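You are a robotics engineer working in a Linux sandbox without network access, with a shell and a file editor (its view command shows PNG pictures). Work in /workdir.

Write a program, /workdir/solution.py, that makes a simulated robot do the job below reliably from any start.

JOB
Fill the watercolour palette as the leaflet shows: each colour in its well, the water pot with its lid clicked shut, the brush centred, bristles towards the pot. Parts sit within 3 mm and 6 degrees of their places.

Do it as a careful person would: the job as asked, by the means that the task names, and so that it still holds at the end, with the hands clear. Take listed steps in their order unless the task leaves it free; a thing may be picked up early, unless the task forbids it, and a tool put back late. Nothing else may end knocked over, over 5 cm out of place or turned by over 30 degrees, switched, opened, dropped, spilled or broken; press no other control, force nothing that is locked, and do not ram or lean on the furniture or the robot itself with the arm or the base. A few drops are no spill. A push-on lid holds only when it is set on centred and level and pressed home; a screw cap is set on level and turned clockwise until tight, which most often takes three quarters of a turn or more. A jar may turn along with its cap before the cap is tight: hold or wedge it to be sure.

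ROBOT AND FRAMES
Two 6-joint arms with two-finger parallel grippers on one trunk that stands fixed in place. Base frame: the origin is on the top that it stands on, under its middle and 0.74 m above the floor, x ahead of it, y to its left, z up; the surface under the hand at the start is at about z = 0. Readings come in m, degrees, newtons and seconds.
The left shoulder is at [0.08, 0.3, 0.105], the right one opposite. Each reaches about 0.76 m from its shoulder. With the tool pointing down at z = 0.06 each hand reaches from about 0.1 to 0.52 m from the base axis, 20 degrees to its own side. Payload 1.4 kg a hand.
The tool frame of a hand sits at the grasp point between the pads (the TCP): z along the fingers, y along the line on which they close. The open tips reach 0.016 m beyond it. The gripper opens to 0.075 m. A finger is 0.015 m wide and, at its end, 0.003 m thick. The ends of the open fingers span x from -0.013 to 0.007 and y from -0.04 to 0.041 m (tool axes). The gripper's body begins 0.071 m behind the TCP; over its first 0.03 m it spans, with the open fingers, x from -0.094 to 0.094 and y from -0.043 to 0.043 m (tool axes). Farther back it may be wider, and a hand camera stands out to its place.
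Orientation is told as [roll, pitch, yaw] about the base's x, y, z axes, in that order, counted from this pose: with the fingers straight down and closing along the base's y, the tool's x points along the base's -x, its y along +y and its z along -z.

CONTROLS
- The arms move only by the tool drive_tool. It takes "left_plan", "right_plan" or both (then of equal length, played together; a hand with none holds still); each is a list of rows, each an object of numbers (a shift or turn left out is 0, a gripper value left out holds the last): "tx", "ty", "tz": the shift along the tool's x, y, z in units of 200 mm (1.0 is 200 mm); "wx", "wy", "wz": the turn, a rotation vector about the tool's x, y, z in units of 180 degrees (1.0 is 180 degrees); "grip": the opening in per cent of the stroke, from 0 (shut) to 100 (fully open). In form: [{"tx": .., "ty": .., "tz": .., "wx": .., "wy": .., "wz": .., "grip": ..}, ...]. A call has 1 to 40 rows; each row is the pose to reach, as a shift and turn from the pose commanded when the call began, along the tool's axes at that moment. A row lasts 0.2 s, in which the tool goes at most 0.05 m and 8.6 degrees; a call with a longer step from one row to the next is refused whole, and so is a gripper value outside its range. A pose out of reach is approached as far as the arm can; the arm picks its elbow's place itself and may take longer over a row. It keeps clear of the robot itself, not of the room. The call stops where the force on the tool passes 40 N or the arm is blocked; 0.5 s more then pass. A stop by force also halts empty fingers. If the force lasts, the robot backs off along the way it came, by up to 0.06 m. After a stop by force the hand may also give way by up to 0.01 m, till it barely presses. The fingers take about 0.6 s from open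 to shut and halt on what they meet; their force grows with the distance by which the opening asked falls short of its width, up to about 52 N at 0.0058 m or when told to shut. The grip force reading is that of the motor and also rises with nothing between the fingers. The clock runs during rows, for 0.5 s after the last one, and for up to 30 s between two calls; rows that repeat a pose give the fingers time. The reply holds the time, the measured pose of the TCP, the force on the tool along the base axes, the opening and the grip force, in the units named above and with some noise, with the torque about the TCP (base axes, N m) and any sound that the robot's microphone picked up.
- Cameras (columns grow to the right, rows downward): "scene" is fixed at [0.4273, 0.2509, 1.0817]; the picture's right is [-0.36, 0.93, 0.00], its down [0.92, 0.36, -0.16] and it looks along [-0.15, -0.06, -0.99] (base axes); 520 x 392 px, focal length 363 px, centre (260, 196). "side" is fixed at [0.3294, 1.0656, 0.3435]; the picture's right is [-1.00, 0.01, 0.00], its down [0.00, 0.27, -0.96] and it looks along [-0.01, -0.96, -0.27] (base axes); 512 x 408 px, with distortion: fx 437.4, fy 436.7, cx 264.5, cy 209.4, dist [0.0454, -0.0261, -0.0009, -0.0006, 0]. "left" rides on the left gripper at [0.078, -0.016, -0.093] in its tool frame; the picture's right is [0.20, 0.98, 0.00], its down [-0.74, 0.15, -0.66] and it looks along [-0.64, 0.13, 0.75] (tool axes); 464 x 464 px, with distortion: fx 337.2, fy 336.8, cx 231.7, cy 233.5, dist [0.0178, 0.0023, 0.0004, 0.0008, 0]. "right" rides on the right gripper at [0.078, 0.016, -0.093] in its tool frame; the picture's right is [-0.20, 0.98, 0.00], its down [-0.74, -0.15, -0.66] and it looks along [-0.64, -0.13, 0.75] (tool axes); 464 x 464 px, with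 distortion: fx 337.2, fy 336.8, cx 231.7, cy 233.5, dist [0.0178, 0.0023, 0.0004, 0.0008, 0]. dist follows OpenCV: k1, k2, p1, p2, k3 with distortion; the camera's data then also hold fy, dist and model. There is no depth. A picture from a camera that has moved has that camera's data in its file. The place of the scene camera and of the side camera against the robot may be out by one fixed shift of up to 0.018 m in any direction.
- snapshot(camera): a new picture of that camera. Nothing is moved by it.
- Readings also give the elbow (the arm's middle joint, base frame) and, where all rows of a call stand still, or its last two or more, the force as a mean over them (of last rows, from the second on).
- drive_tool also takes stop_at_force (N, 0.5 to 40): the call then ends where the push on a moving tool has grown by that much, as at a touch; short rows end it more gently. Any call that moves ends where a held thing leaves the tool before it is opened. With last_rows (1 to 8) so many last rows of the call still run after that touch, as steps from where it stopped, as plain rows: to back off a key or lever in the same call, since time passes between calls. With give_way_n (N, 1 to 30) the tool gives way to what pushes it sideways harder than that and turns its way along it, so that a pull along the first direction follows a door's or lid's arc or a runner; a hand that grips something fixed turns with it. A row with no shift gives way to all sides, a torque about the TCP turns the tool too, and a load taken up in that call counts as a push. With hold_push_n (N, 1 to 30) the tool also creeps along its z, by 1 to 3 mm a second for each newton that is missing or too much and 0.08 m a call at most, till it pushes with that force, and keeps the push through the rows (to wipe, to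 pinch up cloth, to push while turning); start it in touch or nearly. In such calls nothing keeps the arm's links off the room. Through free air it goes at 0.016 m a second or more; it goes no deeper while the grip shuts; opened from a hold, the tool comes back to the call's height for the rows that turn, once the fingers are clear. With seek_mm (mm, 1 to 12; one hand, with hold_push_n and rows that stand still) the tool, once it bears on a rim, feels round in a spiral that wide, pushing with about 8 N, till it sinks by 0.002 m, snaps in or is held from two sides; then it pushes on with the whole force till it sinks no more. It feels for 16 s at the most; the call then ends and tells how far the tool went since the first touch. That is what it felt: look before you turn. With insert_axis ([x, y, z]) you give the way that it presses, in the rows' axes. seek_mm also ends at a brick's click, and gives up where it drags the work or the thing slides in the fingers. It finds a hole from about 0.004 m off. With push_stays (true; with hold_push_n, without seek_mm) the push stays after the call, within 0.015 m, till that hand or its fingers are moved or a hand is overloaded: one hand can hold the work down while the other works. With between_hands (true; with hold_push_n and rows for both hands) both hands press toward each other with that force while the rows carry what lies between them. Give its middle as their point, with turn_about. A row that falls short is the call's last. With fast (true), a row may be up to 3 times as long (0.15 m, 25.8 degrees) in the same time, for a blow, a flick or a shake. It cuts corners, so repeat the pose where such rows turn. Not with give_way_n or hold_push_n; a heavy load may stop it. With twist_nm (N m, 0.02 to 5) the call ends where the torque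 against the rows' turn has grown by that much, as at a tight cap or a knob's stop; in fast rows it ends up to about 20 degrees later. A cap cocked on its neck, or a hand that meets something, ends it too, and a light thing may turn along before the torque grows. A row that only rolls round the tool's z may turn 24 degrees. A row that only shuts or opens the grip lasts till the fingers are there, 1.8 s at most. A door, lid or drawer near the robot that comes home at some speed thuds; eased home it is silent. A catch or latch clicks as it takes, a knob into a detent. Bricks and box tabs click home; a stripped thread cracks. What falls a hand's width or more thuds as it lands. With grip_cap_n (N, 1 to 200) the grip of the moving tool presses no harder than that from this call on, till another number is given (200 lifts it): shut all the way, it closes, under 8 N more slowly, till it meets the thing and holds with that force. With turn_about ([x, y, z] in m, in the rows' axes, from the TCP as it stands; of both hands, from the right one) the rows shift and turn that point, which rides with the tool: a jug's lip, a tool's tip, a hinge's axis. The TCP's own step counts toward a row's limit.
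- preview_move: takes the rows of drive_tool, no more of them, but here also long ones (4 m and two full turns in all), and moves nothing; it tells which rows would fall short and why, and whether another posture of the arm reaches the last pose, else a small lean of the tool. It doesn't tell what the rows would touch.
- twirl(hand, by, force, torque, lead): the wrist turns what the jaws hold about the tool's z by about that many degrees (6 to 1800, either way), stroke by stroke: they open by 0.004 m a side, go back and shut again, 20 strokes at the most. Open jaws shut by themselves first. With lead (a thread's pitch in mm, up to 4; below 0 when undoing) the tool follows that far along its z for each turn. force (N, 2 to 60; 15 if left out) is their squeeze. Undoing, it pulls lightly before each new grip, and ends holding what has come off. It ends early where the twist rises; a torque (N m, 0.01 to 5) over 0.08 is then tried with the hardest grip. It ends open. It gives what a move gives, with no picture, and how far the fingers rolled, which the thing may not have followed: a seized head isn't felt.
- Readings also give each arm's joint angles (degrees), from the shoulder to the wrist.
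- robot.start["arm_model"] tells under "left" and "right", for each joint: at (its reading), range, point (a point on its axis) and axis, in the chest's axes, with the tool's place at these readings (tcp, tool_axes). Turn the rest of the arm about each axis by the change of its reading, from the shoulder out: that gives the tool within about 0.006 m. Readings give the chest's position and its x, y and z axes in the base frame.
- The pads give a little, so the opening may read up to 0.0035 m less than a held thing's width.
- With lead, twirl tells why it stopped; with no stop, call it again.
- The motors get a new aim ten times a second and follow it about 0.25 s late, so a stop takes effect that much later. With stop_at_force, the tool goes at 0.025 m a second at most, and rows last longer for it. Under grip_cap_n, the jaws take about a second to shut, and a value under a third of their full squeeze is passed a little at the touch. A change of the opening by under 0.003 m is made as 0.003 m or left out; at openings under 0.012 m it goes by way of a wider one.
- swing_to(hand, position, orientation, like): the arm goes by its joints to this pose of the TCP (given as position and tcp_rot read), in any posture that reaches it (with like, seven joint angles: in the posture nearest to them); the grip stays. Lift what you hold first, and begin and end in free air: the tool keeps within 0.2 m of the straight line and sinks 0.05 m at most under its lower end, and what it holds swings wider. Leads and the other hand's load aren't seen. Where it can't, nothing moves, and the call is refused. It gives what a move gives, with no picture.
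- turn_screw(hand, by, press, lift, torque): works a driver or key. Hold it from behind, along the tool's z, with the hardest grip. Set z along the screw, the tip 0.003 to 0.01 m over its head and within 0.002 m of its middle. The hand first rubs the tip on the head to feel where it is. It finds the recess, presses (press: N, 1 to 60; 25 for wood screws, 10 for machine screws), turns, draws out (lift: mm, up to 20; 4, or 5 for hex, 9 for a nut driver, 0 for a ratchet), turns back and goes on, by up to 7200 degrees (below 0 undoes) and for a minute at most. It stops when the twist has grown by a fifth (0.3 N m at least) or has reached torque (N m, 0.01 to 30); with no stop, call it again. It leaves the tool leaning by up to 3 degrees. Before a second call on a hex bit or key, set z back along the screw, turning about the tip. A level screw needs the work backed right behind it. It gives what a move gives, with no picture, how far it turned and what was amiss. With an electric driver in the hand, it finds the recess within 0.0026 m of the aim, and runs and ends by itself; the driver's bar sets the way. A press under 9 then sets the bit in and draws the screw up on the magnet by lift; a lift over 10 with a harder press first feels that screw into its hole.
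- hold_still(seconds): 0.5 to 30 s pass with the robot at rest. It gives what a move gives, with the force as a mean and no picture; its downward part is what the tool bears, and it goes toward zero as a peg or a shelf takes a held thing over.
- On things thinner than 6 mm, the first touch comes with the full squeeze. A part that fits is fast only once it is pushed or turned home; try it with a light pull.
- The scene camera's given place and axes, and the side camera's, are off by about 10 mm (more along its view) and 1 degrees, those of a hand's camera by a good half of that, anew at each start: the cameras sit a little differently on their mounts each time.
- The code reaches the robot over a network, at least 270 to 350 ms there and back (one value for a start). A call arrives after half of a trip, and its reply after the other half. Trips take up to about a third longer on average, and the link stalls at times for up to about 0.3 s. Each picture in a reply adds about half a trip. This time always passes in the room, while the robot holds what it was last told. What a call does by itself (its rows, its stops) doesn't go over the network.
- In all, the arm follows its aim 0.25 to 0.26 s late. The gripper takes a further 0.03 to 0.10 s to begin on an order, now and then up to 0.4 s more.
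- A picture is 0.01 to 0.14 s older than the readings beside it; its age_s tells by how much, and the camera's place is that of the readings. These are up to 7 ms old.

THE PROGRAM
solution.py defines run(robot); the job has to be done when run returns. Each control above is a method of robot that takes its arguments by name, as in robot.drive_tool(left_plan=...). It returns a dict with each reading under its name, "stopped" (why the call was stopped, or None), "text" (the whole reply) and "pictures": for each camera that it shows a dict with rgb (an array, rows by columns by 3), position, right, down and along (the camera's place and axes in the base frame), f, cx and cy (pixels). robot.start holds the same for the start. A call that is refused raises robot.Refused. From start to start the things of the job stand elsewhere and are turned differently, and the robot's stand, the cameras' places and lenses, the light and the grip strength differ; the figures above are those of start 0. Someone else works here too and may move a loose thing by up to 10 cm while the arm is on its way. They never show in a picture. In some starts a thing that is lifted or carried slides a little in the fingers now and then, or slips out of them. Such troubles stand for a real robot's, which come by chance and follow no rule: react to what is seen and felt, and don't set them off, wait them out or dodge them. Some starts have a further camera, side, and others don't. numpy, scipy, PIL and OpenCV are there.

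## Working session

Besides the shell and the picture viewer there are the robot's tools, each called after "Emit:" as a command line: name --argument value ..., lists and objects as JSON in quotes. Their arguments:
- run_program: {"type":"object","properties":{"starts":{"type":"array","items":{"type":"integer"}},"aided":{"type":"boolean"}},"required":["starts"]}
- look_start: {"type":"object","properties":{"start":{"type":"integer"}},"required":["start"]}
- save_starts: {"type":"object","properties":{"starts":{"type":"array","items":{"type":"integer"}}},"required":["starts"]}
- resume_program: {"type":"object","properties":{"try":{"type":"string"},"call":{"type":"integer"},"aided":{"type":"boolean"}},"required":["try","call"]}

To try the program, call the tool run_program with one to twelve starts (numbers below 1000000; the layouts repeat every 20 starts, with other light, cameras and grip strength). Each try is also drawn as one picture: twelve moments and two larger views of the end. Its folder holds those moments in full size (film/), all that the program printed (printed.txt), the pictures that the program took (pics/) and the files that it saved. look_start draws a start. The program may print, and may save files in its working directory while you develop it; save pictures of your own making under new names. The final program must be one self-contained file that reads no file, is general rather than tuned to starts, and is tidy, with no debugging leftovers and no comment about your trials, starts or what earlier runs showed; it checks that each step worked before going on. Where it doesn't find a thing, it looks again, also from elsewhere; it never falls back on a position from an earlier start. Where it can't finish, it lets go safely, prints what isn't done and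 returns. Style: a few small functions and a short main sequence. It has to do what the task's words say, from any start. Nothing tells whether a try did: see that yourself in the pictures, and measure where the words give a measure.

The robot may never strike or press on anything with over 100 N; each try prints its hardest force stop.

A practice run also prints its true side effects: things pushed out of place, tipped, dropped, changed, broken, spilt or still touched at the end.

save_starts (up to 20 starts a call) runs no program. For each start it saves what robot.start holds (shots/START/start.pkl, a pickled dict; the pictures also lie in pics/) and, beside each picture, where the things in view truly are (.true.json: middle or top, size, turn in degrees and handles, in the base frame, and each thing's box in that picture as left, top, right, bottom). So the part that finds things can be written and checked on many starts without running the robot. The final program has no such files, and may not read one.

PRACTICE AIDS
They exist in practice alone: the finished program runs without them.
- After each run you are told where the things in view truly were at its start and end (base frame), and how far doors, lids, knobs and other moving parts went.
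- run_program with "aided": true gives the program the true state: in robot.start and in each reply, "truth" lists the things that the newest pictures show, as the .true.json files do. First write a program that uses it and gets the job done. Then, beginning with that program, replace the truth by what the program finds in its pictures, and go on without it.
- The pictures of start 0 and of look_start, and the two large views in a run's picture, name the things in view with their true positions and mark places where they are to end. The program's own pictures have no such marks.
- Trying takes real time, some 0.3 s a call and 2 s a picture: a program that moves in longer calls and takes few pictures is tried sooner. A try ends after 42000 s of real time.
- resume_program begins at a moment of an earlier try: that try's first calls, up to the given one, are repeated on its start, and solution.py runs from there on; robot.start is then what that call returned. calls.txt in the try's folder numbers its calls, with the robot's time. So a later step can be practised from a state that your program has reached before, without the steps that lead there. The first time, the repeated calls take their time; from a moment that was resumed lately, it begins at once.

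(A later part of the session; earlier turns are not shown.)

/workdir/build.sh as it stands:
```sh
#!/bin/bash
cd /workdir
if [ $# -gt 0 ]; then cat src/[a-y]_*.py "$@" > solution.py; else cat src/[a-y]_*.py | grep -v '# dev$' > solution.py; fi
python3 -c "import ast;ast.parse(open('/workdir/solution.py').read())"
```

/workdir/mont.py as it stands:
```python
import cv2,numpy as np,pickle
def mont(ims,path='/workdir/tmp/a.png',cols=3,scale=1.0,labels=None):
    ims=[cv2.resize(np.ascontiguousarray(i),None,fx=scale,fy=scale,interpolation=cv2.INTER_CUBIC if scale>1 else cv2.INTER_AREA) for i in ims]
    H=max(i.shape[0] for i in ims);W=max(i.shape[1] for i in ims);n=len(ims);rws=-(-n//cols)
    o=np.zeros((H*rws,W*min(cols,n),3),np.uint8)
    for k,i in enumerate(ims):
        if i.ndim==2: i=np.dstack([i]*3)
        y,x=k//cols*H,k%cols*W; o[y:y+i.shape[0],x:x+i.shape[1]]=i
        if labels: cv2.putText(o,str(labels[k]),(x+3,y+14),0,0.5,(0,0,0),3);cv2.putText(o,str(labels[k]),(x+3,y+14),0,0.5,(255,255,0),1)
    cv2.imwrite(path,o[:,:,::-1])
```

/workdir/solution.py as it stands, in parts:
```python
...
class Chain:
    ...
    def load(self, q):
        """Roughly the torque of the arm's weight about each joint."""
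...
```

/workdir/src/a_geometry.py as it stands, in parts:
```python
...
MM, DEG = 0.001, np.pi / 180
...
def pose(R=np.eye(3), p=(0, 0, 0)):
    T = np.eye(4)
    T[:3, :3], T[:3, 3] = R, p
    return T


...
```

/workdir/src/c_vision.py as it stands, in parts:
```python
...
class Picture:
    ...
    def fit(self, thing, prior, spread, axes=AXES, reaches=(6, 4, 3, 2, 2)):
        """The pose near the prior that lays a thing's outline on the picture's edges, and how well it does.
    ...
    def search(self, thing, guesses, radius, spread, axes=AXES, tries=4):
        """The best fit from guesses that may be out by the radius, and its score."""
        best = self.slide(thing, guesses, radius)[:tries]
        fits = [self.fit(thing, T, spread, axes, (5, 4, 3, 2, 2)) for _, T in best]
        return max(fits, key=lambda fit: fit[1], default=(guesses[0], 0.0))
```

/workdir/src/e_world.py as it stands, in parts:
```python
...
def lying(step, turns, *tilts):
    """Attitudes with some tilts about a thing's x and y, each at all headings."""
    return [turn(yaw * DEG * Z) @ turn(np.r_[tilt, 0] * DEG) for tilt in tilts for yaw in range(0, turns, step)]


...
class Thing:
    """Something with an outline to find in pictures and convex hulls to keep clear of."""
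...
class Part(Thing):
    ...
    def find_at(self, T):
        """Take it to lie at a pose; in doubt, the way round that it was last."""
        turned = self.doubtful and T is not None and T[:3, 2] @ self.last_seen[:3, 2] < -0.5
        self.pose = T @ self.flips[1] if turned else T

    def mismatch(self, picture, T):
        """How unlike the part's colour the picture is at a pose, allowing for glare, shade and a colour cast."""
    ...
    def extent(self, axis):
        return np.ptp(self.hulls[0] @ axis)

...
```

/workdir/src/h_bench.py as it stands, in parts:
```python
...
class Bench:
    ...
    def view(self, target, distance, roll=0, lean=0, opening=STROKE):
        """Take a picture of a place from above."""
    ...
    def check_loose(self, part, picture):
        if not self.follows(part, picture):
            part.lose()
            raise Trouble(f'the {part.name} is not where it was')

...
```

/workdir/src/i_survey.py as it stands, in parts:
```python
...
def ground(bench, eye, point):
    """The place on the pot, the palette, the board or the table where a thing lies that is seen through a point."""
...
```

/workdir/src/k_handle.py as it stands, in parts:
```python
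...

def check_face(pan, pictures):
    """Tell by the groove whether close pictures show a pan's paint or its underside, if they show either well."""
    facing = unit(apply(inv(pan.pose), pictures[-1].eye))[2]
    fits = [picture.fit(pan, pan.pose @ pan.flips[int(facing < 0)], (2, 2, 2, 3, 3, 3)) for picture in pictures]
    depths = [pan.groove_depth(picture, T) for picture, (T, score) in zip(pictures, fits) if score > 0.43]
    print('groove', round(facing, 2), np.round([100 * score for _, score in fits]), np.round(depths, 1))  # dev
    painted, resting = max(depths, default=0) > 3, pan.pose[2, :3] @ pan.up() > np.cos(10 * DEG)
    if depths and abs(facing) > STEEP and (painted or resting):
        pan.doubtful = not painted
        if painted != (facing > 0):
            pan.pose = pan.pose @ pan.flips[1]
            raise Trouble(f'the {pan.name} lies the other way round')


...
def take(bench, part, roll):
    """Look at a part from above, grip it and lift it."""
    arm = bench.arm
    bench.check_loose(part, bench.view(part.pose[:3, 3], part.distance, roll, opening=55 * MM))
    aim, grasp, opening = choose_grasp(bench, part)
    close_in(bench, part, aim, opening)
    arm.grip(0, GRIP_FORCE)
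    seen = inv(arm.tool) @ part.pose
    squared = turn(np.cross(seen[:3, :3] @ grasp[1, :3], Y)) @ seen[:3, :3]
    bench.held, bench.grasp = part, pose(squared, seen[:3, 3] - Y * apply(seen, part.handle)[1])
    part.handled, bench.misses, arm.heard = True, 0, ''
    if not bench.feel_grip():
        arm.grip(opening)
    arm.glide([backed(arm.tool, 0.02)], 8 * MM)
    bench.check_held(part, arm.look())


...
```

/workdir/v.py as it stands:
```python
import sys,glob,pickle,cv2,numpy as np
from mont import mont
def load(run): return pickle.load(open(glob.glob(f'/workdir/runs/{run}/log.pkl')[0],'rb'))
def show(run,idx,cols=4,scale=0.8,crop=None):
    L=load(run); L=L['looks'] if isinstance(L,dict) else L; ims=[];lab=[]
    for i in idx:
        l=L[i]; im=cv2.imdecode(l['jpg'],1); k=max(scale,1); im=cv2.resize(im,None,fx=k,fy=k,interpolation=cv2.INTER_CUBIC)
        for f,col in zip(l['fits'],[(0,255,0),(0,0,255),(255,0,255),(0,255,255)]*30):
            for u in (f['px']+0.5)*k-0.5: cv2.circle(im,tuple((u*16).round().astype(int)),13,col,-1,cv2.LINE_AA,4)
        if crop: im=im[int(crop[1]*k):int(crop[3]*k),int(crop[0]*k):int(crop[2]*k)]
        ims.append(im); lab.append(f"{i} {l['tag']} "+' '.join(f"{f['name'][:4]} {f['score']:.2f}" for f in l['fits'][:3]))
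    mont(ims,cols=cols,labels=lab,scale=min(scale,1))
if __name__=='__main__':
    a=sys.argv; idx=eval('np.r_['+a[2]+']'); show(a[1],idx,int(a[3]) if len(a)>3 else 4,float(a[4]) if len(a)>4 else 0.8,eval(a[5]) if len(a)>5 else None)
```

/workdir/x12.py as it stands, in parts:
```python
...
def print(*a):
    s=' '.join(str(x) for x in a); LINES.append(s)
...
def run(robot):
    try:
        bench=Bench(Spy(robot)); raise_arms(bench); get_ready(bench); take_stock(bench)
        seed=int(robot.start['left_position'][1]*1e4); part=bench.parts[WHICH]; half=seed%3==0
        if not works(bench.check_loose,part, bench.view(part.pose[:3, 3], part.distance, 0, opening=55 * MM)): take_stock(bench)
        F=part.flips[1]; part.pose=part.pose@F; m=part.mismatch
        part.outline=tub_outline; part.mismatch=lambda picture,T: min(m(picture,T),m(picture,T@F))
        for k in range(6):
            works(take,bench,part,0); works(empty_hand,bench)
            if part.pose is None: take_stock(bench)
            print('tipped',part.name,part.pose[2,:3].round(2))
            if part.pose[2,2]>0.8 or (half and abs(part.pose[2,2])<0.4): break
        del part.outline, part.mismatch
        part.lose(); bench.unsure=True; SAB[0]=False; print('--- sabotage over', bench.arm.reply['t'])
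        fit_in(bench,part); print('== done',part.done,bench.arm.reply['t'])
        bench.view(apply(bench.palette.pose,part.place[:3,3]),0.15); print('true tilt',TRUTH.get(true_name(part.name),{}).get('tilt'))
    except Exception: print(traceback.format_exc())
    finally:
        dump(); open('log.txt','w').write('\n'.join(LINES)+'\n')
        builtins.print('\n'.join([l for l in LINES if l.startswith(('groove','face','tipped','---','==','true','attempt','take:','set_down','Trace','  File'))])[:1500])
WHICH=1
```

```bash
cd /workdir && python3 - <<'E'
def sub(f,a,b):
    s=open(f).read(); assert s.count(a)==1,(f,a,s.count(a)); open(f,'w').write(s.replace(a,b))
f='src/k_handle.py'
sub(f,'            pan.pose = pan.pose @ pan.flips[1]\n','            pan.last_seen = pan.pose = pan.pose @ pan.flips[1]\n')
sub(f,'''def check_face(''','''def check_rest(bench, pan, picture):
    """Try each way in which a pan that may have tumbled can lie flat, and go by one that fits clearly and better."""
    tub, foot, fits = Thing('tub'), ground(bench, picture.eye, pan.pose[:3, 3]), []
    tub.outline = tub_outline
    for tilt in ((0, 0), (90, 0), (0, 90)):
        guesses = [pose(R, foot + Z * pan.extent(R[2]) / 2) for R in lying(15, 180, tilt)]
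        fits.append(picture.search(tub, guesses, 0.015, (10, 10, 1, 1, 1, 10), tries=3))
    flat, score = max(fits, key=lambda fit: fit[1])
    print('   rests', np.round([100 * fit[1] for fit in fits]), picture.fit(tub, pan.pose, np.ones(6))[1])  # dev
    if score > max(0.7, picture.fit(tub, pan.pose, np.ones(6))[1]):
        likely = 2 * pan.pose[:3, 2] + Z
        pan.find_at(min((flat @ flip for flip in pan.flips), key=lambda T: pan.mismatch(picture, T) - T[:3, 2] @ likely))


def check_face(''')
sub(f,'''    arm = bench.arm
    bench.check_loose(part, bench.view(part.pose[:3, 3], part.distance, roll, opening=55 * MM))
''','''    arm, picture = bench.arm, bench.view(part.pose[:3, 3], part.distance, roll, opening=55 * MM)
    if part.handled and isinstance(part, Pan):
        check_rest(bench, part, picture)
    bench.check_loose(part, picture)
''')
sub(f,'''        likely = 2 * pan.pose[:3, 2] + Z
        pan.find_at(min((flat @ flip for flip in pan.flips), key=lambda T: pan.mismatch(picture, T) - T[:3, 2] @ likely))
''','''        likely, poses = 2 * pan.pose[:3, 2] + Z, [flat @ flip for flip in pan.flips]
        pan.find_at(min(poses, key=lambda T: pan.mismatch(picture, T) - T[:3, 2] @ likely))
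''')
s=open('x12.py').read()
s=s.replace("part=bench.parts[WHICH]","part=bench.parts[WHICH]").replace("[:1500]","[:900]").replace("('groove','face','tipped'","('face','tipped'")
open('x12.py','w').write(s)
E
./build.sh dev.py x12.py
```

```text
(no output)
```

Emit:
run_program --starts '[92,75,69]' --aided true

```text
start 92: the program ran to its end; ended at 602 s after 287 calls; force stops 0; side effects: none; picture: runs/028_start92/film.png
truly, at the start (base frame, m): beech palette middle [0.375, 0.163, 0.028], turned -135.0 degrees; white watercolour pan middle [0.134, -0.07, 0.012], turned 65.0 degrees; yellow watercolour pan middle [0.54, 0.312, 0.016], turned -73.0 degrees; orange watercolour pan middle [0.166, -0.011, 0.016], turned -135.0 degrees; red watercolour pan middle [0.66, 0.289, 0.016], turned 108.0 degrees; pink watercolour pan middle [0.531, 0.516, 0.007], turned 160.0 degrees; purple watercolour pan middle [0.155, 0.135, 0.016], turned -91.0 degrees; blue watercolour pan middle [0.343, 0.417, 0.007], turned -178.0 degrees; green watercolour pan middle [0.113, 0.091, 0.016], turned -65.0 degrees; brown watercolour pan middle [0.552, 0.368, 0.016], turned -135.0 degrees; black watercolour pan middle [0.507, 0.254, 0.016], turned -30.0 degrees; steel water pot middle [0.327, -0.04, 0.027], turned -131.0 degrees; wash brush middle [0.288, 0.247, 0.022], turned -135.0 degrees; teal pot lid middle [0.225, -0.117, 0.015], turned 163.0 degrees; watercolour board middle [0.361, 0.177, 0.009], turned -135.0 degrees; watercolour palette leaflet middle [0.552, -0.019, 0.133], turned -133.0 degrees
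truly, at the end (base frame, m): beech palette middle [0.374, 0.163, 0.028], turned -135.0 degrees; white watercolour pan middle [0.134, -0.07, 0.012], turned 65.0 degrees; yellow watercolour pan middle [0.45, 0.174, 0.03], turned 46.0 degrees; orange watercolour pan middle [0.166, -0.011, 0.016], turned -135.0 degrees; red watercolour pan middle [0.66, 0.289, 0.016], turned 108.0 degrees; pink watercolour pan middle [0.531, 0.516, 0.007], turned 160.0 degrees; purple watercolour pan middle [0.155, 0.135, 0.016], turned -91.0 degrees; blue watercolour pan middle [0.343, 0.417, 0.007], turned -178.0 degrees; green watercolour pan middle [0.113, 0.091, 0.016], turned -65.0 degrees; brown watercolour pan middle [0.552, 0.368, 0.016], turned -135.0 degrees; black watercolour pan middle [0.507, 0.254, 0.016], turned -30.0 degrees; steel water pot middle [0.327, -0.04, 0.027], turned -131.0 degrees; wash brush middle [0.288, 0.247, 0.022], turned -135.0 degrees; teal pot lid middle [0.225, -0.117, 0.015], turned 163.0 degrees; watercolour board middle [0.361, 0.177, 0.009], turned -135.0 degrees; watercolour palette leaflet middle [0.552, -0.019, 0.133], turned -133.0 degrees
tipped yellow pan [-1. -0. -0.]
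tipped yellow pan [-0.1 -0.   1. ]
--- sabotage over 339.3
face check: up [0. 0. 1.] true tilt 180 look 46
attempt: the yellow pan lies the other way round
face check: up [-1.  0. -0.] true tilt 90 look 56
face check: up [0. 0. 1.] true tilt 0 look 62
== done True 598.1
true tilt 0

start 75: the program ran to its end; ended at 850 s after 378 calls; force stops 0; side effects: none; picture: runs/028_start75/film.png
truly, at the start (base frame, m): beech palette middle [0.383, 0.179, 0.028], turned -125.0 degrees; white watercolour pan middle [0.245, 0.072, 0.016], turned 37.0 degrees; yellow watercolour pan middle [0.64, 0.308, 0.016], turned -20.0 degrees; orange watercolour pan middle [0.169, -0.025, 0.016], turned -43.0 degrees; red watercolour pan middle [0.605, 0.404, 0.011], turned 45.0 degrees; pink watercolour pan middle [0.481, 0.385, 0.016], turned -168.0 degrees; purple watercolour pan middle [0.123, 0.166, 0.007], turned 40.0 degrees; blue watercolour pan middle [0.556, 0.464, 0.007], turned -121.0 degrees; green watercolour pan middle [0.109, 0.073, 0.016], turned -135.0 degrees; brown watercolour pan middle [0.55, 0.326, 0.016], turned -9.0 degrees; black watercolour pan middle [0.552, 0.254, 0.016], turned -135.0 degrees; steel water pot middle [0.286, -0.068, 0.027], turned -17.0 degrees; wash brush middle [0.289, 0.249, 0.022], turned -135.0 degrees; teal pot lid middle [0.238, -0.145, 0.011], turned -157.0 degrees; watercolour palette leaflet middle [0.55, -0.015, 0.133], turned -135.0 degrees
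truly, at the end (base frame, m): beech palette middle [0.383, 0.179, 0.028], turned -125.0 degrees; white watercolour pan middle [0.245, 0.072, 0.016], turned 37.0 degrees; yellow watercolour pan middle [0.455, 0.203, 0.03], turned 55.0 degrees; orange watercolour pan middle [0.169, -0.025, 0.016], turned -43.0 degrees; red watercolour pan middle [0.605, 0.404, 0.011], turned 45.0 degrees; pink watercolour pan middle [0.481, 0.385, 0.016], turned -168.0 degrees; purple watercolour pan middle [0.123, 0.166, 0.007], turned 40.0 degrees; blue watercolour pan middle [0.556, 0.464, 0.007], turned -121.0 degrees; green watercolour pan middle [0.109, 0.073, 0.016], turned -135.0 degrees; brown watercolour pan middle [0.55, 0.326, 0.016], turned -9.0 degrees; black watercolour pan middle [0.497, 0.283, 0.016], turned -138.0 degrees; steel water pot middle [0.286, -0.068, 0.027], turned -17.0 degrees; wash brush middle [0.289, 0.249, 0.022], turned -135.0 degrees; teal pot lid middle [0.238, -0.145, 0.011], turned -157.0 degrees; watercolour board middle [0.361, 0.178, 0.009], turned -135.0 degrees; watercolour palette leaflet middle [0.55, -0.015, 0.133], turned -135.0 degrees
tipped yellow pan [-1.  -0.2 -0. ]
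tipped yellow pan [-0.   0.2  1. ]
--- sabotage over 306.4
face check: up [0. 0. 1.] true tilt 180 look 48
attempt: the yellow pan lies the other way round
face check: up [-1.  -0.1 -0. ] true tilt 90 look 87
face check: up [0. 0. 1.] true tilt 0 look 93
== done True 844.6
true tilt 0

start 69: the program ran to its end; ended at 587 s after 276 calls; force stops 0; side effects: none; picture: runs/028_start69/film.png
truly, at the start (base frame, m): beech palette middle [0.375, 0.163, 0.028], turned -135.0 degrees; white watercolour pan middle [0.23, 0.064, 0.016], turned -105.0 degrees; yellow watercolour pan middle [0.595, 0.304, 0.016], turned -176.0 degrees; orange watercolour pan middle [0.173, -0.052, 0.016], turned -138.0 degrees; red watercolour pan middle [0.541, 0.342, 0.016], turned 120.0 degrees; pink watercolour pan middle [0.46, 0.433, 0.016], turned 106.0 degrees; purple watercolour pan middle [0.129, 0.004, 0.016], turned 3.0 degrees; blue watercolour pan middle [0.533, 0.463, 0.015], turned 76.0 degrees; green watercolour pan middle [0.11, 0.137, 0.012], turned -87.0 degrees; brown watercolour pan middle [0.617, 0.361, 0.016], turned -136.0 degrees; black watercolour pan middle [0.556, 0.228, 0.016], turned -38.0 degrees; steel water pot middle [0.267, -0.001, 0.027], turned -37.0 degrees; wash brush middle [0.288, 0.247, 0.022], turned -135.0 degrees; teal pot lid middle [0.24, -0.124, 0.015], turned 97.0 degrees; watercolour board middle [0.361, 0.177, 0.009], turned -135.0 degrees; watercolour palette leaflet middle [0.555, 0.01, 0.133], turned -134.0 degrees
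truly, at the end (base frame, m): beech palette middle [0.375, 0.163, 0.028], turned -135.0 degrees; white watercolour pan middle [0.45, 0.174, 0.03], turned -135.0 degrees; yellow watercolour pan middle [0.486, 0.269, 0.016], turned -119.0 degrees; orange watercolour pan middle [0.173, -0.052, 0.016], turned -138.0 degrees; red watercolour pan middle [0.488, 0.332, 0.016], turned 120.0 degrees; pink watercolour pan middle [0.46, 0.433, 0.016], turned 106.0 degrees; purple watercolour pan middle [0.129, 0.004, 0.016], turned 3.0 degrees; blue watercolour pan middle [0.533, 0.463, 0.014], turned 76.0 degrees; green watercolour pan middle [0.11, 0.137, 0.012], turned -87.0 degrees; brown watercolour pan middle [0.617, 0.361, 0.016], turned -136.0 degrees; black watercolour pan middle [0.556, 0.228, 0.016], turned -38.0 degrees; steel water pot middle [0.267, -0.001, 0.027], turned -37.0 degrees; wash brush middle [0.288, 0.247, 0.022], turned -135.0 degrees; teal pot lid middle [0.24, -0.124, 0.015], turned 97.0 degrees; watercolour board middle [0.361, 0.177, 0.009], turned -135.0 degrees; watercolour palette leaflet middle [0.555, 0.01, 0.133], turned -134.0 degrees
tipped yellow pan [ 1. -0.  0.]
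take: things lie otherwise than they seemed
tipped yellow pan [ 1.  -0.1  0.2]
tipped yellow pan [0. 0. 1.]
--- sabotage over 330.5
face check: up [0. 0. 1.] true tilt 180 look 66
== done True 583.7
true tilt 180
```

```bash
cd /workdir && sed -n '/sabotage over/,$p' runs/028_start69/log.txt | grep -E "^stock|^take|^groove|^face" | cut -c1-110 | head; python3 - <<'E'
from lib import *
L=load('028_start69')['looks']; f=L[66]['fits'][0]; print(f['name'],f['T'][:3,3].round(3).tolist(),[(k[:6],t['centre']) for k,t in L[66]['truth'].items() if k[:5] in('white','yello')])
E
./build.sh; python3 - <<'E'
import ast,re
s=open('/workdir/solution.py').read()
print(len(s.splitlines()),'lines; long:',[i for i,l in enumerate(s.splitlines(),1) if len(l)>120],'dev' in re.findall(r'# (dev)',s),re.findall(r'print\(.{0,40}',s),re.findall(r'\bopen\(',s))
t=ast.parse(s); names=[n.name for n in ast.walk(t) if isinstance(n,(ast.FunctionDef,ast.ClassDef))]
print('unused',[n for n in set(names) if len(re.findall(r'\b'+n+r'\b',s))<2])
E
diff old/final_023.py solution.py | grep '^[<>]' | cut -c1-130
```

```text
stock {'white pan': 5.4, 'yellow pan': 8.8, 'orange pan': 3.2, 'red pan': 3.5, 'pink pan': 4.0, 'purple pan': 
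take yellow pan 0.7 (2, 0, (0, 0), 0, 20)
face check: up [0. 0. 1.] true tilt 180 look 66
groove 0.81 [59. 65.] [ 8.9 16.8]
yellow pan [0.22, 0.062, 0.019] [('white ', [0.23, 0.064, 0.016]), ('yellow', [0.486, 0.269, 0.016]), ('yellow', [0.697, 0.506, 0.032])]
1666 lines; long: [] False ["print(f'{step.__name__}: {trouble}')", 'print(f\'Not done: {", ".join(missing)}\' if mis'] []
unused ['run']
> PALE = PAINTS['white'], PAINTS['yellow']  # in glare they look like a pan's bare underside
>     doubtful = False  # whether it may just as well lie the other way round
<         self.place, self.tint, self.last_seen, self.done = place, tint, None, False
>         self.place, self.tint, self.last_seen, self.handled, self.done = place, tint, None, False, False
<             self.last_seen, self.pose = self.pose[:3, 3], None
>             self.last_seen, self.pose = self.pose, None
> 
>     def find_at(self, T):
>         """Take it to lie at a pose; in doubt, the way round that it was last."""
>         turned = self.doubtful and T is not None and T[:3, 2] @ self.last_seen[:3, 2] < -0.5
>         self.pose = T @ self.flips[1] if turned else T
<         bare = max((colour / white).min() - 0.8 - blur, 0) * (tint not in (PAINTS['white'], PAINTS['yellow']))
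>         bare = max((colour / white).min() - 0.8 - blur, 0) * (tint not in PALE)
>     def lose(self):
>         """Only the groove round its paint tells a pale pan's faces apart, so once handled it is in doubt."""
>         super().lose()
>         self.doubtful = self.handled and self.tint in PALE
> 
>     def groove_depth(self, picture, T):
>         """How much darker than paint and rim a picture is between them, for a quarter of the way round."""
>         rows = frame((0, 0, 6.9), 21.9, 33.9, (12, 12), trim=0.15)
>         points = apply(T, rows[:, None, :3] + np.arange(-2.4, 1.3, 0.2)[:, None] * MM * rows[:, None, 6:9])
>         profiles = picture.sample(picture.pixels(points)).reshape(8, 6, -1, 3).mean(1)
>         banks = np.minimum(np.maximum.accumulate(profiles, 1), np.maximum.accumulate(profiles[:, ::-1], 1)[:, ::-1])
>         return np.sort((banks - profiles).max((1, 2)) * picture.shows(points[:, -1]).reshape(8, 6).all(1))[-2]
> 
<         costs[wanted[row]], wanted[row].pose = options[row][column]
>         costs[wanted[row]], T = options[row][column]
>         wanted[row].find_at(T)
<                 search.look_at(part.last_seen, 0)
>                 search.look_at(part.last_seen[:3, 3], 0)
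> def check_rest(bench, pan, picture):
>     """Try each way in which a pan that may have tumbled can lie flat, and go by one that fits clearly and better."""
>     tub, foot, fits = Thing('tub'), ground(bench, picture.eye, pan.pose[:3, 3]), []
>     tub.outline = tub_outline
>     for tilt in ((0, 0), (90, 0), (0, 90)):
>         guesses = [pose(R, foot + Z * pan.extent(R[2]) / 2) for R in lying(15, 180, tilt)]
>         fits.append(picture.search(tub, guesses, 0.015, (10, 10, 1, 1, 1, 10), tries=3))
>     flat, score = max(fits, key=lambda fit: fit[1])
>     if score > max(0.7, picture.fit(tub, pan.pose, np.ones(6))[1]):
>         likely, poses = 2 * pan.pose[:3, 2] + Z, [flat @ flip for flip in pan.flips]
>         pan.find_at(min(poses, key=lambda T: pan.mismatch(picture, T) - T[:3, 2] @ likely))
> 
> 
> def check_face(pan, pictures):
>     """Tell by the groove whether close pictures show a pan's paint or its underside, if they show either well."""
>     facing = unit(apply(inv(pan.pose), pictures[-1].eye))[2]
>     fits = [picture.fit(pan, pan.pose @ pan.flips[int(facing < 0)], (2, 2, 2, 3, 3, 3)) for picture in pictures]
>     depths = [pan.groove_depth(picture, T) for picture, (T, score) in zip(pictures, fits) if score > 0.43]
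>     painted, resting = max(depths, default=0) > 3, pan.pose[2, :3] @ pan.up() > np.cos(10 * DEG)
>     if depths and abs(facing) > STEEP and (painted or resting):
>         pan.doubtful = not painted
>         if painted != (facing > 0):
>             pan.last_seen = pan.pose = pan.pose @ pan.flips[1]
>             raise Trouble(f'the {pan.name} lies the other way round')
> 
> 
<     arm, planned = bench.arm, part.pose @ inv(aim)
>     arm, planned, pictures = bench.arm, part.pose @ inv(aim), []
<         bench.follows(part, arm.look())
>         pictures.append(arm.look())
>         bench.follows(part, pictures[-1])
>     if part.doubtful and steep(part, pictures[-1].eye):
>         check_face(part, pictures)
<     arm = bench.arm
<     bench.check_loose(part, bench.view(part.pose[:3, 3], part.distance, roll, opening=55 * MM))
>     arm, picture = bench.arm, bench.view(part.pose[:3, 3], part.distance, roll, opening=55 * MM)
>     if part.handled and isinstance(part, Pan):
>         check_rest(bench, part, picture)
>     bench.check_loose(part, picture)
<     bench.misses, arm.heard = 0, ''
>     part.handled, bench.misses, arm.heard = True, 0, ''
<     if bench.held is not part or cost + 15 * bench.misses > TOO_HARD:
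>     if bench.held is not part or part.doubtful or cost + 15 * bench.misses > TOO_HARD:
```

```bash
cd /workdir; ls; ls old; ls runs | tail -30; wc -l solution.py; cp -n solution.py old/final_029.py; [ -d old/src_029 ] || cp -r src old/src_029; python3 -c "import ast;ast.parse(open('solution.py').read());print('ok')"
```

```text
an1.py
an2.py
an3.py
an4.py
an5.py
an6.py
build.sh
cam.py
chk.py
dev.py
e1.py
e2.py
e3.py
e4.py
edgefit.py
ends.py
fends.py
fends2.py
fseq.py
fwhites.py
g.py
kin.py
lib.py
mont.py
old
p21.py
pics
plot.py
runs
s.py
shots
solution.py
src
start0
t1.py
t10.py
t11.py
t12.py
t13.py
t14.py
t15.py
t16.py
t17.py
t18.py
t19.py
t2.py
t20.py
t21.py
t22.py
t3.py
t30.py
t31.py
t32.py
t33.py
t34.py
t35.py
t36.py
t37.py
t38.py
t39.py
t4.py
t40.py
t41.py
t42.py
t43.py
t44.py
t45.py
t46.py
t47.py
t48.py
t49.py
t5.py
t50.py
t51.py
t52.py
t53.py
t54.py
t55.py
t56.py
t57.py
t58.py
t59.py
t6.py
t60.py
t61.py
t62.py
t63.py
t64.py
t65.py
t66.py
t67.py
t68.py
t69.py
t7.py
t70.py
t71.py
t8.py
t9.py
tmp
truthlib.py
v.py
w.py
whites.py
x1.py
x10.py
x11.py
x12.py
x2.py
x3.py
x4.py
x5.py
x6.py
x7.py
x8.py
x9.py
x_common.py
xs.py
final_023.py
src_014
src_016
src_018
src_019
src_019b
src_020
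src_021
src_022
src_023
src_1
022_start99
023_start100
023_start103
023_start105
023_start117
023_start81
023_start84
023_start88
023_start90
023_start92
023_start95
023_start96
023_start98
024_start92
025_start103
025_start61
025_start68
025_start86
026_start103
026_start61
026_start68
026_start69
026_start86
026_start97
027_start75
027_start83
027_start92
028_start69
028_start75
028_start92
1666 solution.py
ok
```

```bash
cd /workdir; sed -n 1,420p solution.py
```

```text
"""Fill the watercolour palette: ten pans, the water pot, its lid and the brush.

The fixed camera finds the large things and tells where parts may lie. The left hand's camera tells
the parts apart and guides every grasp and every insertion, by fitting their outlines to its pictures.
The right arm only moves out of the way. Sizes are in metres and radians unless they say otherwise.
"""
import functools
import heapq
import itertools

import cv2
import numpy as np
from numpy.lib.stride_tricks import sliding_window_view
from numpy.linalg import inv, norm
from scipy.optimize import least_squares, linear_sum_assignment
from scipy.spatial import ConvexHull
from scipy.spatial.transform import Rotation

MM, DEG = 0.001, np.pi / 180
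X, Y, Z = AXES = np.eye(3)
DOWN = np.diag([-1.0, 1.0, -1.0])


class Trouble(Exception):
    """A step did not work out."""


# ---------------------------------------------------------------- geometry

def turn(vector):
    return cv2.Rodrigues(np.array(vector, float))[0]


def turn_vector(R):
    return Rotation.from_matrix(R).as_rotvec()


def pose(R=np.eye(3), p=(0, 0, 0)):
    T = np.eye(4)
    T[:3, :3], T[:3, 3] = R, p
    return T


def shift(p):
    return pose(p=p)


def nudge(step):
    """The pose of a shift and a rotation vector."""
    return pose(turn(step[3:]), step[:3])


def about(point, vector):
    """The motion that turns about a point."""
    R = turn(vector)
    return pose(R, point - R @ point)


def between(A, B):
    """Shift and rotation vector from pose A to pose B, in A's axes."""
    D = inv(A) @ B
    return np.r_[D[:3, 3], turn_vector(D[:3, :3])]


def apart(A, B):
    """The angle between the attitudes of two poses."""
    return np.arccos(np.clip((np.sum(A[:3, :3] * B[:3, :3]) - 1) / 2, -1, 1))


def apply(T, points):
    return points @ T[:3, :3].T + T[:3, 3]


def unit(v):
    return v / (norm(v, axis=-1, keepdims=True) + 1e-12)


def angle(a, b, axis):
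    """The angle from a to b about the axis."""
    return np.arctan2(np.cross(a, b) @ axis, a @ b - (a @ axis) * (b @ axis))


def heading(v):
    return np.arctan2(v[1], v[0])


def level(p, yaw):
    return pose(turn(yaw * Z), p)


def grid(*axes):
    return np.array(list(itertools.product(*axes)), float)


def box(size, centre=(0, 0, 0)):
    return (grid(*[(-0.5, 0.5)] * 3) * size + centre) * MM


def ring(count):
    a = np.arange(count) * 2 * np.pi / count
    return np.c_[np.cos(a), np.sin(a), 0 * a]


def drum(radius, low, high):
    return np.vstack([ring(16) * radius + z * Z for z in (low, high)]) * MM


class Solid:
    """The convex hull of some points."""

    def __init__(self, points):
        self.planes = np.unique(ConvexHull(points).equations.round(6), axis=0)
        self.centre = points.mean(0)
        self.radius = norm(points - self.centre, axis=1).max()

    def distance(self, points):
        return (points @ self.planes[:, :3].T + self.planes[:, 3]).max(-1)

    def hides(self, points, eye, margin):
        """Which of the points lie behind the solid, grown by the margin."""
        rays = points - eye
        rate = rays @ self.planes[:, :3].T
        reach = (margin - self.planes[:, :3] @ eye - self.planes[:, 3]) / np.where(rate == 0, 1e-12, rate)
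        enter = np.where(rate < 0, reach, 0).max(1)
        leave = np.where(rate >= 0, reach, np.inf).min(1)
        return enter < np.minimum(leave, 1 - 4 * MM / norm(rays, axis=1))


# ---------------------------------------------------------------- shapes (sizes in mm)
# An outline has a row for each sample of an edge: its place, its direction, the way across
# it, and 1 where the picture gets lighter that way or 0 where it may change either way.

def edge(a, b, across, count, lighter=1, trim=0.12):
    a, b = np.array(a) * MM, np.array(b) * MM
    along = np.linspace(trim, 1 - trim, count)[:, None]
    return np.c_[a + along * (b - a), np.tile(np.r_[unit(b - a), across, lighter], (count, 1))]


def frame(centre, width, length, counts, way=1, lighter=1, trim=0.12):
    """A level rectangle, crossed outwards (way 1) or inwards (-1)."""
    c, u, v = np.array(centre), X * width / 2, Y * length / 2
    return np.vstack([part for s in (-1, 1) for part in (
        edge(c + s * v - u, c + s * v + u, s * way * Y, counts[0], lighter, trim),
        edge(c + s * u - v, c + s * u + v, s * way * X, counts[1], lighter, trim))])


def circle(centre, radius, count, way=1, lighter=1):
    out = ring(count)
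    return np.c_[(centre + radius * out) * MM, np.cross(Z, out), way * out, np.full(count, lighter)]


def limb(a, b, radii, eye, count, lighter=1):
    """The two sides of a cone from a to b as seen from the eye, crossed inwards."""
    a, b = np.array(a, float), np.array(b, float)
    side = unit(np.cross(b - a, eye / MM - a))
    return [edge(a + s * radii[0] * side, b + s * radii[1] * side, -s * side, count, lighter) for s in (-1, 1)]


def band(x, radius, eye, across, lighter):
    """The visible part of a ring round the x axis."""
    facing = unit(eye * [0, 1, 1])
    out = np.array([turn(a * X) @ facing for a in np.linspace(-0.8, 0.8, 5)])
    return np.c_[(x * X + radius * out) * MM, np.cross(X, out), np.tile(np.r_[across, lighter], (5, 1))]


# The paints in the order of their wells, which lie in two rows in the palette's frame.
PAINTS = dict(white=(235, 235, 235), yellow=(235, 228, 126), orange=(239, 182, 122), red=(220, 83, 80),
              pink=(230, 154, 200), purple=(152, 102, 193), blue=(79, 102, 210), green=(95, 169, 117),
              brown=(172, 116, 79), black=(79, 78, 76))
PALE = PAINTS['white'], PAINTS['yellow']  # in glare they look like a pan's bare underside
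BOARD_TOP, PALETTE_TOP, POT_TOP = 9 * MM, 29 * MM, 53 * MM
WELLS = [np.array([-96.5 + 36 * column, y, 0]) for y in (45, -11) for column in range(5)]
POT_WELL = np.array([92.2, 20, 0])
PAN_SIZE = np.array([24, 36, 14])


def tub_outline(eye):
    """The edges of a pan that stand against the background."""
    eye, half, parts = eye / MM, PAN_SIZE / 2 - [0.1, 0.1, 0.3], []
    for i, j, k in ((0, 1, 2), (0, 2, 1), (1, 2, 0)):
        for si, sj in itertools.product((-1, 1), repeat=2):
            if (si * eye[i] > half[i]) != (sj * eye[j] > half[j]):
                corner, along = half * (si * AXES[i] + sj * AXES[j]), half * AXES[k]
                side = unit(np.cross(along, eye - corner))
                parts.append(edge(corner - along, corner + along, -side * np.sign(side @ corner), (7, 10, 4)[k]))
    return np.vstack(parts)


def drum_outline(eye, radius, half, lighter):
    """The end that faces the eye, the visible arc of the other end, and the sides."""
    up = 1 if eye[2] > 0 else -1
    far = circle(-up * half * Z, radius, 36, -1, 0)
    far = far[np.sum((eye - far[:, :3]) * far[:, 6:9], 1) < -0.2 * norm(eye)]
    return [circle(up * half * Z, radius, 36, -1, lighter), far] + limb(-half * Z, half * Z, (radius,) * 2, eye, 3, 0)


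def finger_outline(opening):
    parts = []
    for side in (-1, 1):
        inner, outer, heel, root, knee, hip = (FINGER + Y * opening / MM / 2) * [1, side, 1]
        parts += [edge(heel, root, -side * Y, 14), edge(inner, heel, -side * Y, 4, trim=0.2),
                  edge(outer, knee, side * Y, 8), edge(knee, hip, side * Y, 8), edge(inner, outer, Z, 2, trim=0.4)]
    return np.vstack(parts)


# A shut finger in the tool's frame: the corners that its camera sees, and two convex pieces that hold it.
FINGER = np.array([[5.6, 0.9, 16.7], [7.1, 3.2, 15.7], [-7, 0.3, 14.2],
                   [-52.2, 3.1, -36.5], [6.9, 8.3, -11.8], [7, 21.6, -43.7]])
FINGER_PIECES = (
    [(x, y, z) for z, xs, ys in ((16, (7, -6), (0, 3)), (-12, (7, -31), (0, 8.5))) for x in xs for y in ys],
    [(x, y, z) for z, xs, ys in ((-12, (7, -31), (0, 8.5)), (-68, (9, -88), (0, 32))) for x in xs for y in ys])


def hand_hulls(opening):
    """Corners of the fingers and of the gripper's rail, in the tool's frame."""
    finger = [np.array(piece) * MM + Y * opening / 2 for piece in FINGER_PIECES]
    rail = box((108, 100 + opening / MM / 2, 26), (-42, 0, -78))
    return [piece * [1, side, 1] for piece in finger for side in (-1, 1)] + [rail]


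# ---------------------------------------------------------------- fitting outlines to pictures

TONES = dict(grey=lambda rgb: rgb.mean(-1), white=lambda rgb: rgb.min(-1), red=lambda rgb: rgb[..., 0] - rgb[..., 1])


class Picture:
    """A picture, the pose of its camera and the solids that block its view."""

    def __init__(self, data):
        self.rgb = cv2.GaussianBlur(data['rgb'].astype(np.float32), (0, 0), 0.7)
        self.focal = np.array([data['f'], data.get('fy', data['f'])])
        self.centre = np.array([data['cx'], data['cy']])
        self.distortion = data.get('dist', np.zeros(5))
        axes = Rotation.from_matrix(np.array([data['right'], data['down'], data['along']]).T)
        self.pose = pose(axes.as_matrix(), data['position'])
        self.hand, self.blockers = [], []

    @property
    def eye(self):
        return self.pose[:3, 3]

    def pixels(self, points):
        local = (points - self.eye) @ self.pose[:3, :3]
        x, y = np.moveaxis(local[..., :2] / np.maximum(local[..., 2:], 0.01), -1, 0)
        k1, k2, p1, p2, k3 = self.distortion
        r = np.minimum(x * x + y * y, 2)
        gain = 1 + r * (k1 + r * (k2 + r * k3))
        return self.centre + self.focal * np.stack([x * gain + 2 * p1 * x * y + p2 * (r + 2 * x * x),
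                                                    y * gain + 2 * p2 * x * y + p1 * (r + 2 * y * y)], -1)

    def sample(self, pixels):
        flat = pixels.reshape(len(pixels), -1, 2).astype(np.float32)
        values = cv2.remap(self.rgb, flat, None, cv2.INTER_CUBIC, borderMode=cv2.BORDER_REPLICATE)
        return values.reshape(pixels.shape[:-1] + (3,))

    def colour(self, points):
        return np.median(self.sample(self.pixels(points)), 0)

    def shows(self, points):
        pixels = self.pixels(points)
        seen = ((pixels > 3) & (pixels < np.array(self.rgb.shape[1::-1]) - 4)).all(1)
        for solid in self.hand + self.blockers:
            seen &= ~solid.hides(points, self.eye, MM)
        return seen

    def trace(self, outline, T):
        """An outline's rows at a pose, their pixels, and the normals to the edges there."""
        rows = outline(apply(inv(T), self.eye))
        steps = 1e-4 * np.array([0 * rows[:, :3], rows[:, 3:6], rows[:, 6:9]])
        at, ahead, aside = self.pixels(apply(T, rows[:, :3] + steps))
        normals = unit(ahead - at)[:, ::-1] * [1, -1]
        return rows, at, normals * np.where(np.sum(normals * (aside - at), 1) < 0, -1, 1)[:, None]

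    def edges_near(self, at, normals, lighter, tone, reach):
        """How far along each normal the best edge lies, and its contrast."""
        steps = np.arange(-reach - 1, reach + 1.1, 0.5)
        spread = np.linspace(-1.5, 1.5, 4)[:, None, None] * normals[:, ::-1] * [1, -1]
        lines = at[:, None, None] + steps[:, None, None] * normals[:, None, None] + spread.swapaxes(0, 1)[:, None]
        profile = self.sample(lines).mean(2)
        toned = TONES[tone](profile)
        slope = np.where(lighter[:, None] > 0, toned[:, 2:] - toned[:, :-2],
                         norm(profile[:, 2:] - profile[:, :-2], axis=2) / 1.7)
        before, here, after, steps = slope[:, :-2], slope[:, 1:-1], slope[:, 2:], steps[2:-2]
        peaks = np.where((here >= before) & (here >= after), np.maximum(here, 0), 0)
        best = np.arange(len(at)), np.argmax(np.sqrt(peaks) * np.exp(-(steps / reach) ** 2), 1)
        fine = 0.25 * (before - after)[best] / np.minimum((before - 2 * here + after)[best], -1e-6)
        return steps[best[1]] + np.clip(fine, -0.5, 0.5), peaks[best]

    def fit(self, thing, prior, spread, axes=AXES, reaches=(6, 4, 3, 2, 2)):
        """The pose near the prior that lays a thing's outline on the picture's edges, and how well it does.

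        The spread tells how far the prior may be out along and about the axes, in mm and degrees.
        """
        scaled = np.kron(np.eye(2), prior[:3, :3].T @ axes) / (np.array(spread) * np.repeat([MM, DEG], 3))
        T, stiffness = prior, scaled @ scaled.T + np.diag(np.r_[0, 0, 0, 1e8 * thing.spindle])
        for reach in reaches:
            rows, at, normals = self.trace(thing.outline, T)
            seen = self.shows(apply(T, rows[:, :3]))
            if seen.sum() < 12:
                return T, 0.0
            rows, at, normals = rows[seen], at[seen], normals[seen]
            offsets, contrast = self.edges_near(at, normals, rows[:, 9], thing.tone, reach)
            trust = contrast / (contrast + 3) * (contrast > 1.5)
            moves = np.array([np.tile(a, (len(rows), 1)) for a in AXES] + [np.cross(a, rows[:, :3]) for a in AXES])
            slopes = np.sum((self.pixels(apply(T, rows[:, :3] + 1e-5 * moves)) - at) * normals, 2).T / 1e-5
            step, off_prior = np.zeros(6), between(prior, T)
            for _ in range(4):
                weighted = slopes.T * trust / (1 + ((slopes @ step - offsets) / (0.25 * reach)) ** 2) / 0.6 ** 2
                step = np.linalg.solve(weighted @ slopes + stiffness, weighted @ offsets - stiffness @ off_prior)
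            T = T @ nudge(step)
        return T, np.mean(trust * np.exp(-((slopes @ step - offsets) / 0.8) ** 2))

    @functools.lru_cache(maxsize=4)
    def edge_maps(self, tone):
        """At half the size: how clearly the picture changes, and how clearly it gets lighter, in each of 16 ways."""
        small = cv2.resize(cv2.GaussianBlur(self.rgb, (0, 0), 1.1), None, fx=0.5, fy=0.5)
        ways = ring(16)[:, :2].astype(np.float32)
        slope = np.stack(np.gradient(TONES[tone](small))[::-1], -1)
        rising = np.maximum(slope @ ways.T / (norm(slope, axis=-1, keepdims=True) + 2), 0) ** 4
        slope = np.stack(np.gradient(small, axis=(1, 0)), -1)
        either = (norm(slope @ ways.T, axis=2) / (norm(slope, axis=(2, 3))[..., None] + 4)) ** 4
        return np.moveaxis(np.dstack([either, rising]), -1, 0).copy()

    def slide(self, thing, guesses, radius):
        """Slide each guessed pose of a thing over the picture by up to a radius; gives (score, pose), best first."""
        span = int(radius * self.focal[0] / norm(guesses[0][:3, 3] - self.eye) / 2) + 1
        maps = np.pad(self.edge_maps(thing.tone), ((0, 0), (span, span), (span, span)))
        windows, found = sliding_window_view(maps, (2 * span + 1,) * 2, (1, 2)), []
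        for T in guesses:
            rows, at, normals = self.trace(thing.outline, T)
            seen = self.shows(apply(T, rows[:, :3]))
            if seen.sum() < 12:
                continue
            column, line = ((at[seen] + 0.5) / 2).astype(int).T
            way = np.round(heading(normals[seen].T) * 8 / np.pi).astype(int) % 16 + 16 * rows[seen, 9].astype(int)
            scores = windows[way, line, column].sum(0) / (seen.sum() + 8)
            dv, du = np.array(np.unravel_index(scores.argmax(), scores.shape)) - span
            depth = (T[:3, 3] - self.eye) @ self.pose[:3, 2]
            found.append((scores.max(), shift(self.pose[:3, :2] @ ([du, dv] / self.focal) * 2 * depth) @ T))
        return sorted(found, key=lambda item: -item[0])

    def search(self, thing, guesses, radius, spread, axes=AXES, tries=4):
        """The best fit from guesses that may be out by the radius, and its score."""
        best = self.slide(thing, guesses, radius)[:tries]
        fits = [self.fit(thing, T, spread, axes, (5, 4, 3, 2, 2)) for _, T in best]
        return max(fits, key=lambda fit: fit[1], default=(guesses[0], 0.0))


# ---------------------------------------------------------------- the arm

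JOINTS = [0, 1, 3, 4, 5, 6]  # which of the seven readings belong to real joints
FRICTION = np.array([0.2, 0.35, 0.35, 0.35, 0.3, 0.25]) * DEG  # how far each joint stays behind its aim
SHAKE = np.array([0.3, 0.55, -0.7, 0.6, 0.3, 0.35]) * DEG  # a wobble that frees the joints but hardly moves the tool
STIFFNESS = np.array([80, 80, 80, 22, 22, 22])  # N m per radian
HUB = np.radians([0, 100, 65, 90])  # the middle joints in a high posture to pass through
STROKE, ELBOW_BEND, ELBOW_FOLD = 75 * MM, 32 * DEG, 125 * DEG
CAMERA = np.array([78, -16, -93]) * MM


class Chain:
    """The kinematics of an arm: three parallel joints between a base joint and a two-joint wrist."""

    def __init__(self, model, chest):
        self.rest, self.limits = np.radians(model['at'])[JOINTS], np.radians(model['range'])[JOINTS]
        self.points, self.axes = np.array(model['point'])[JOINTS] + chest, unit(np.array(model['axis'])[JOINTS])
        tool_axes = Rotation.from_matrix(np.transpose(model['tool_axes']))
        self.tool = pose(tool_axes.as_matrix(), np.add(model['tcp'], chest))
        self.wrist = self.points[5] + self.axes[5] * ((self.points[4] - self.points[5]) @ self.axes[5])

    def motions(self, q):
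        """How each link has moved from the model's posture."""
        steps = [about(p, axis * a) for p, axis, a in zip(self.points, self.axes, q - self.rest)]
        return list(itertools.accumulate(steps, np.matmul))

    def forward(self, q):
        return self.motions(q)[-1] @ self.tool

    def inverse(self, T):
        """The joint angles for a pose, whatever their limits; None beyond the arm's length."""
        (base, shoulder, elbow, hand, _, _), (up, side, _, _, swivel, roll) = self.points, self.axes
        motion = T @ inv(self.tool)
        first = angle(self.wrist - base, apply(motion, self.wrist) - base, up)
        motion = about(base, -first * up) @ motion
        pointing = motion[:3, :3] @ roll
        pitch = angle(np.cross(side, roll), np.cross(side, pointing), side)
        fifth = angle(roll, turn(-pitch * side) @ pointing, swivel)
        sixth = angle(swivel, turn(-fifth * swivel) @ turn(-pitch * side) @ motion[:3, :3] @ swivel, roll)
        goal = apply(motion, self.wrist) + turn(pitch * side) @ (hand - self.wrist) - shoulder
        upper, fore = elbow - shoulder, hand - elbow
        cosine = (goal @ goal - upper @ upper - fore @ fore) / (2 * norm(upper) * norm(fore))
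        if abs(cosine) > 1:
            return None
        third = np.arccos(cosine) - angle(upper, fore, side)
        second = angle(upper + turn(third * side) @ fore, goal, side)
        middle = self.limits.mean(1)
        q = self.rest + [first, second, third, pitch - second - third, fifth, sixth]
        return (q - middle + np.pi) % (2 * np.pi) - np.pi + middle

    def load(self, q):
        """Roughly the torque of the arm's weight about each joint."""
        links = self.motions(q)
        masses = ((1, 1.3, self.points[1:3].mean(0)), (2, 1.0, self.points[2:4].mean(0)), (3, 0.5, self.points[4]),
                  (4, 0.4, self.points[4]), (5, 0.8, apply(self.tool, np.array([-44, 0, -110]) * MM)))
        moments = np.array([[*(mass * apply(links[link], place)), mass] for link, mass, place in masses])
        beyond = np.cumsum(np.vstack([np.zeros(4), moments])[::-1], 0)[::-1]
        arms = [b[:3] - b[3] * apply(link, p) for b, link, p in zip(beyond, links, self.points)]
        return np.sum(np.cross(arms, -9.8 * Z) * [link[:3, :3] @ a for link, a in zip(links, self.axes)], 1)


class Arm:
    """The left arm. Poses are true ones: the joints' offsets and sag are allowed for."""

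    def __init__(self, robot):
        self.robot, self.reply = robot, robot.start
        self.chain = Chain(robot.start['arm_model']['left'], robot.start['chest position'])
        self.told_mount = inv(self.chain.tool) @ Picture(robot.start['pictures']['left']).pose
        self.mount = pose(self.told_mount[:3, :3], CAMERA)
        self.offsets, self.sag = np.zeros(6), np.array([0, 0.0005, 0.0015, 0.012, 0.003, 0])
        self.angles, self.droop, self.heard = self.chain.rest, np.zeros(6), ''
        self.aim, self.adrift = self.chain.tool, True
```

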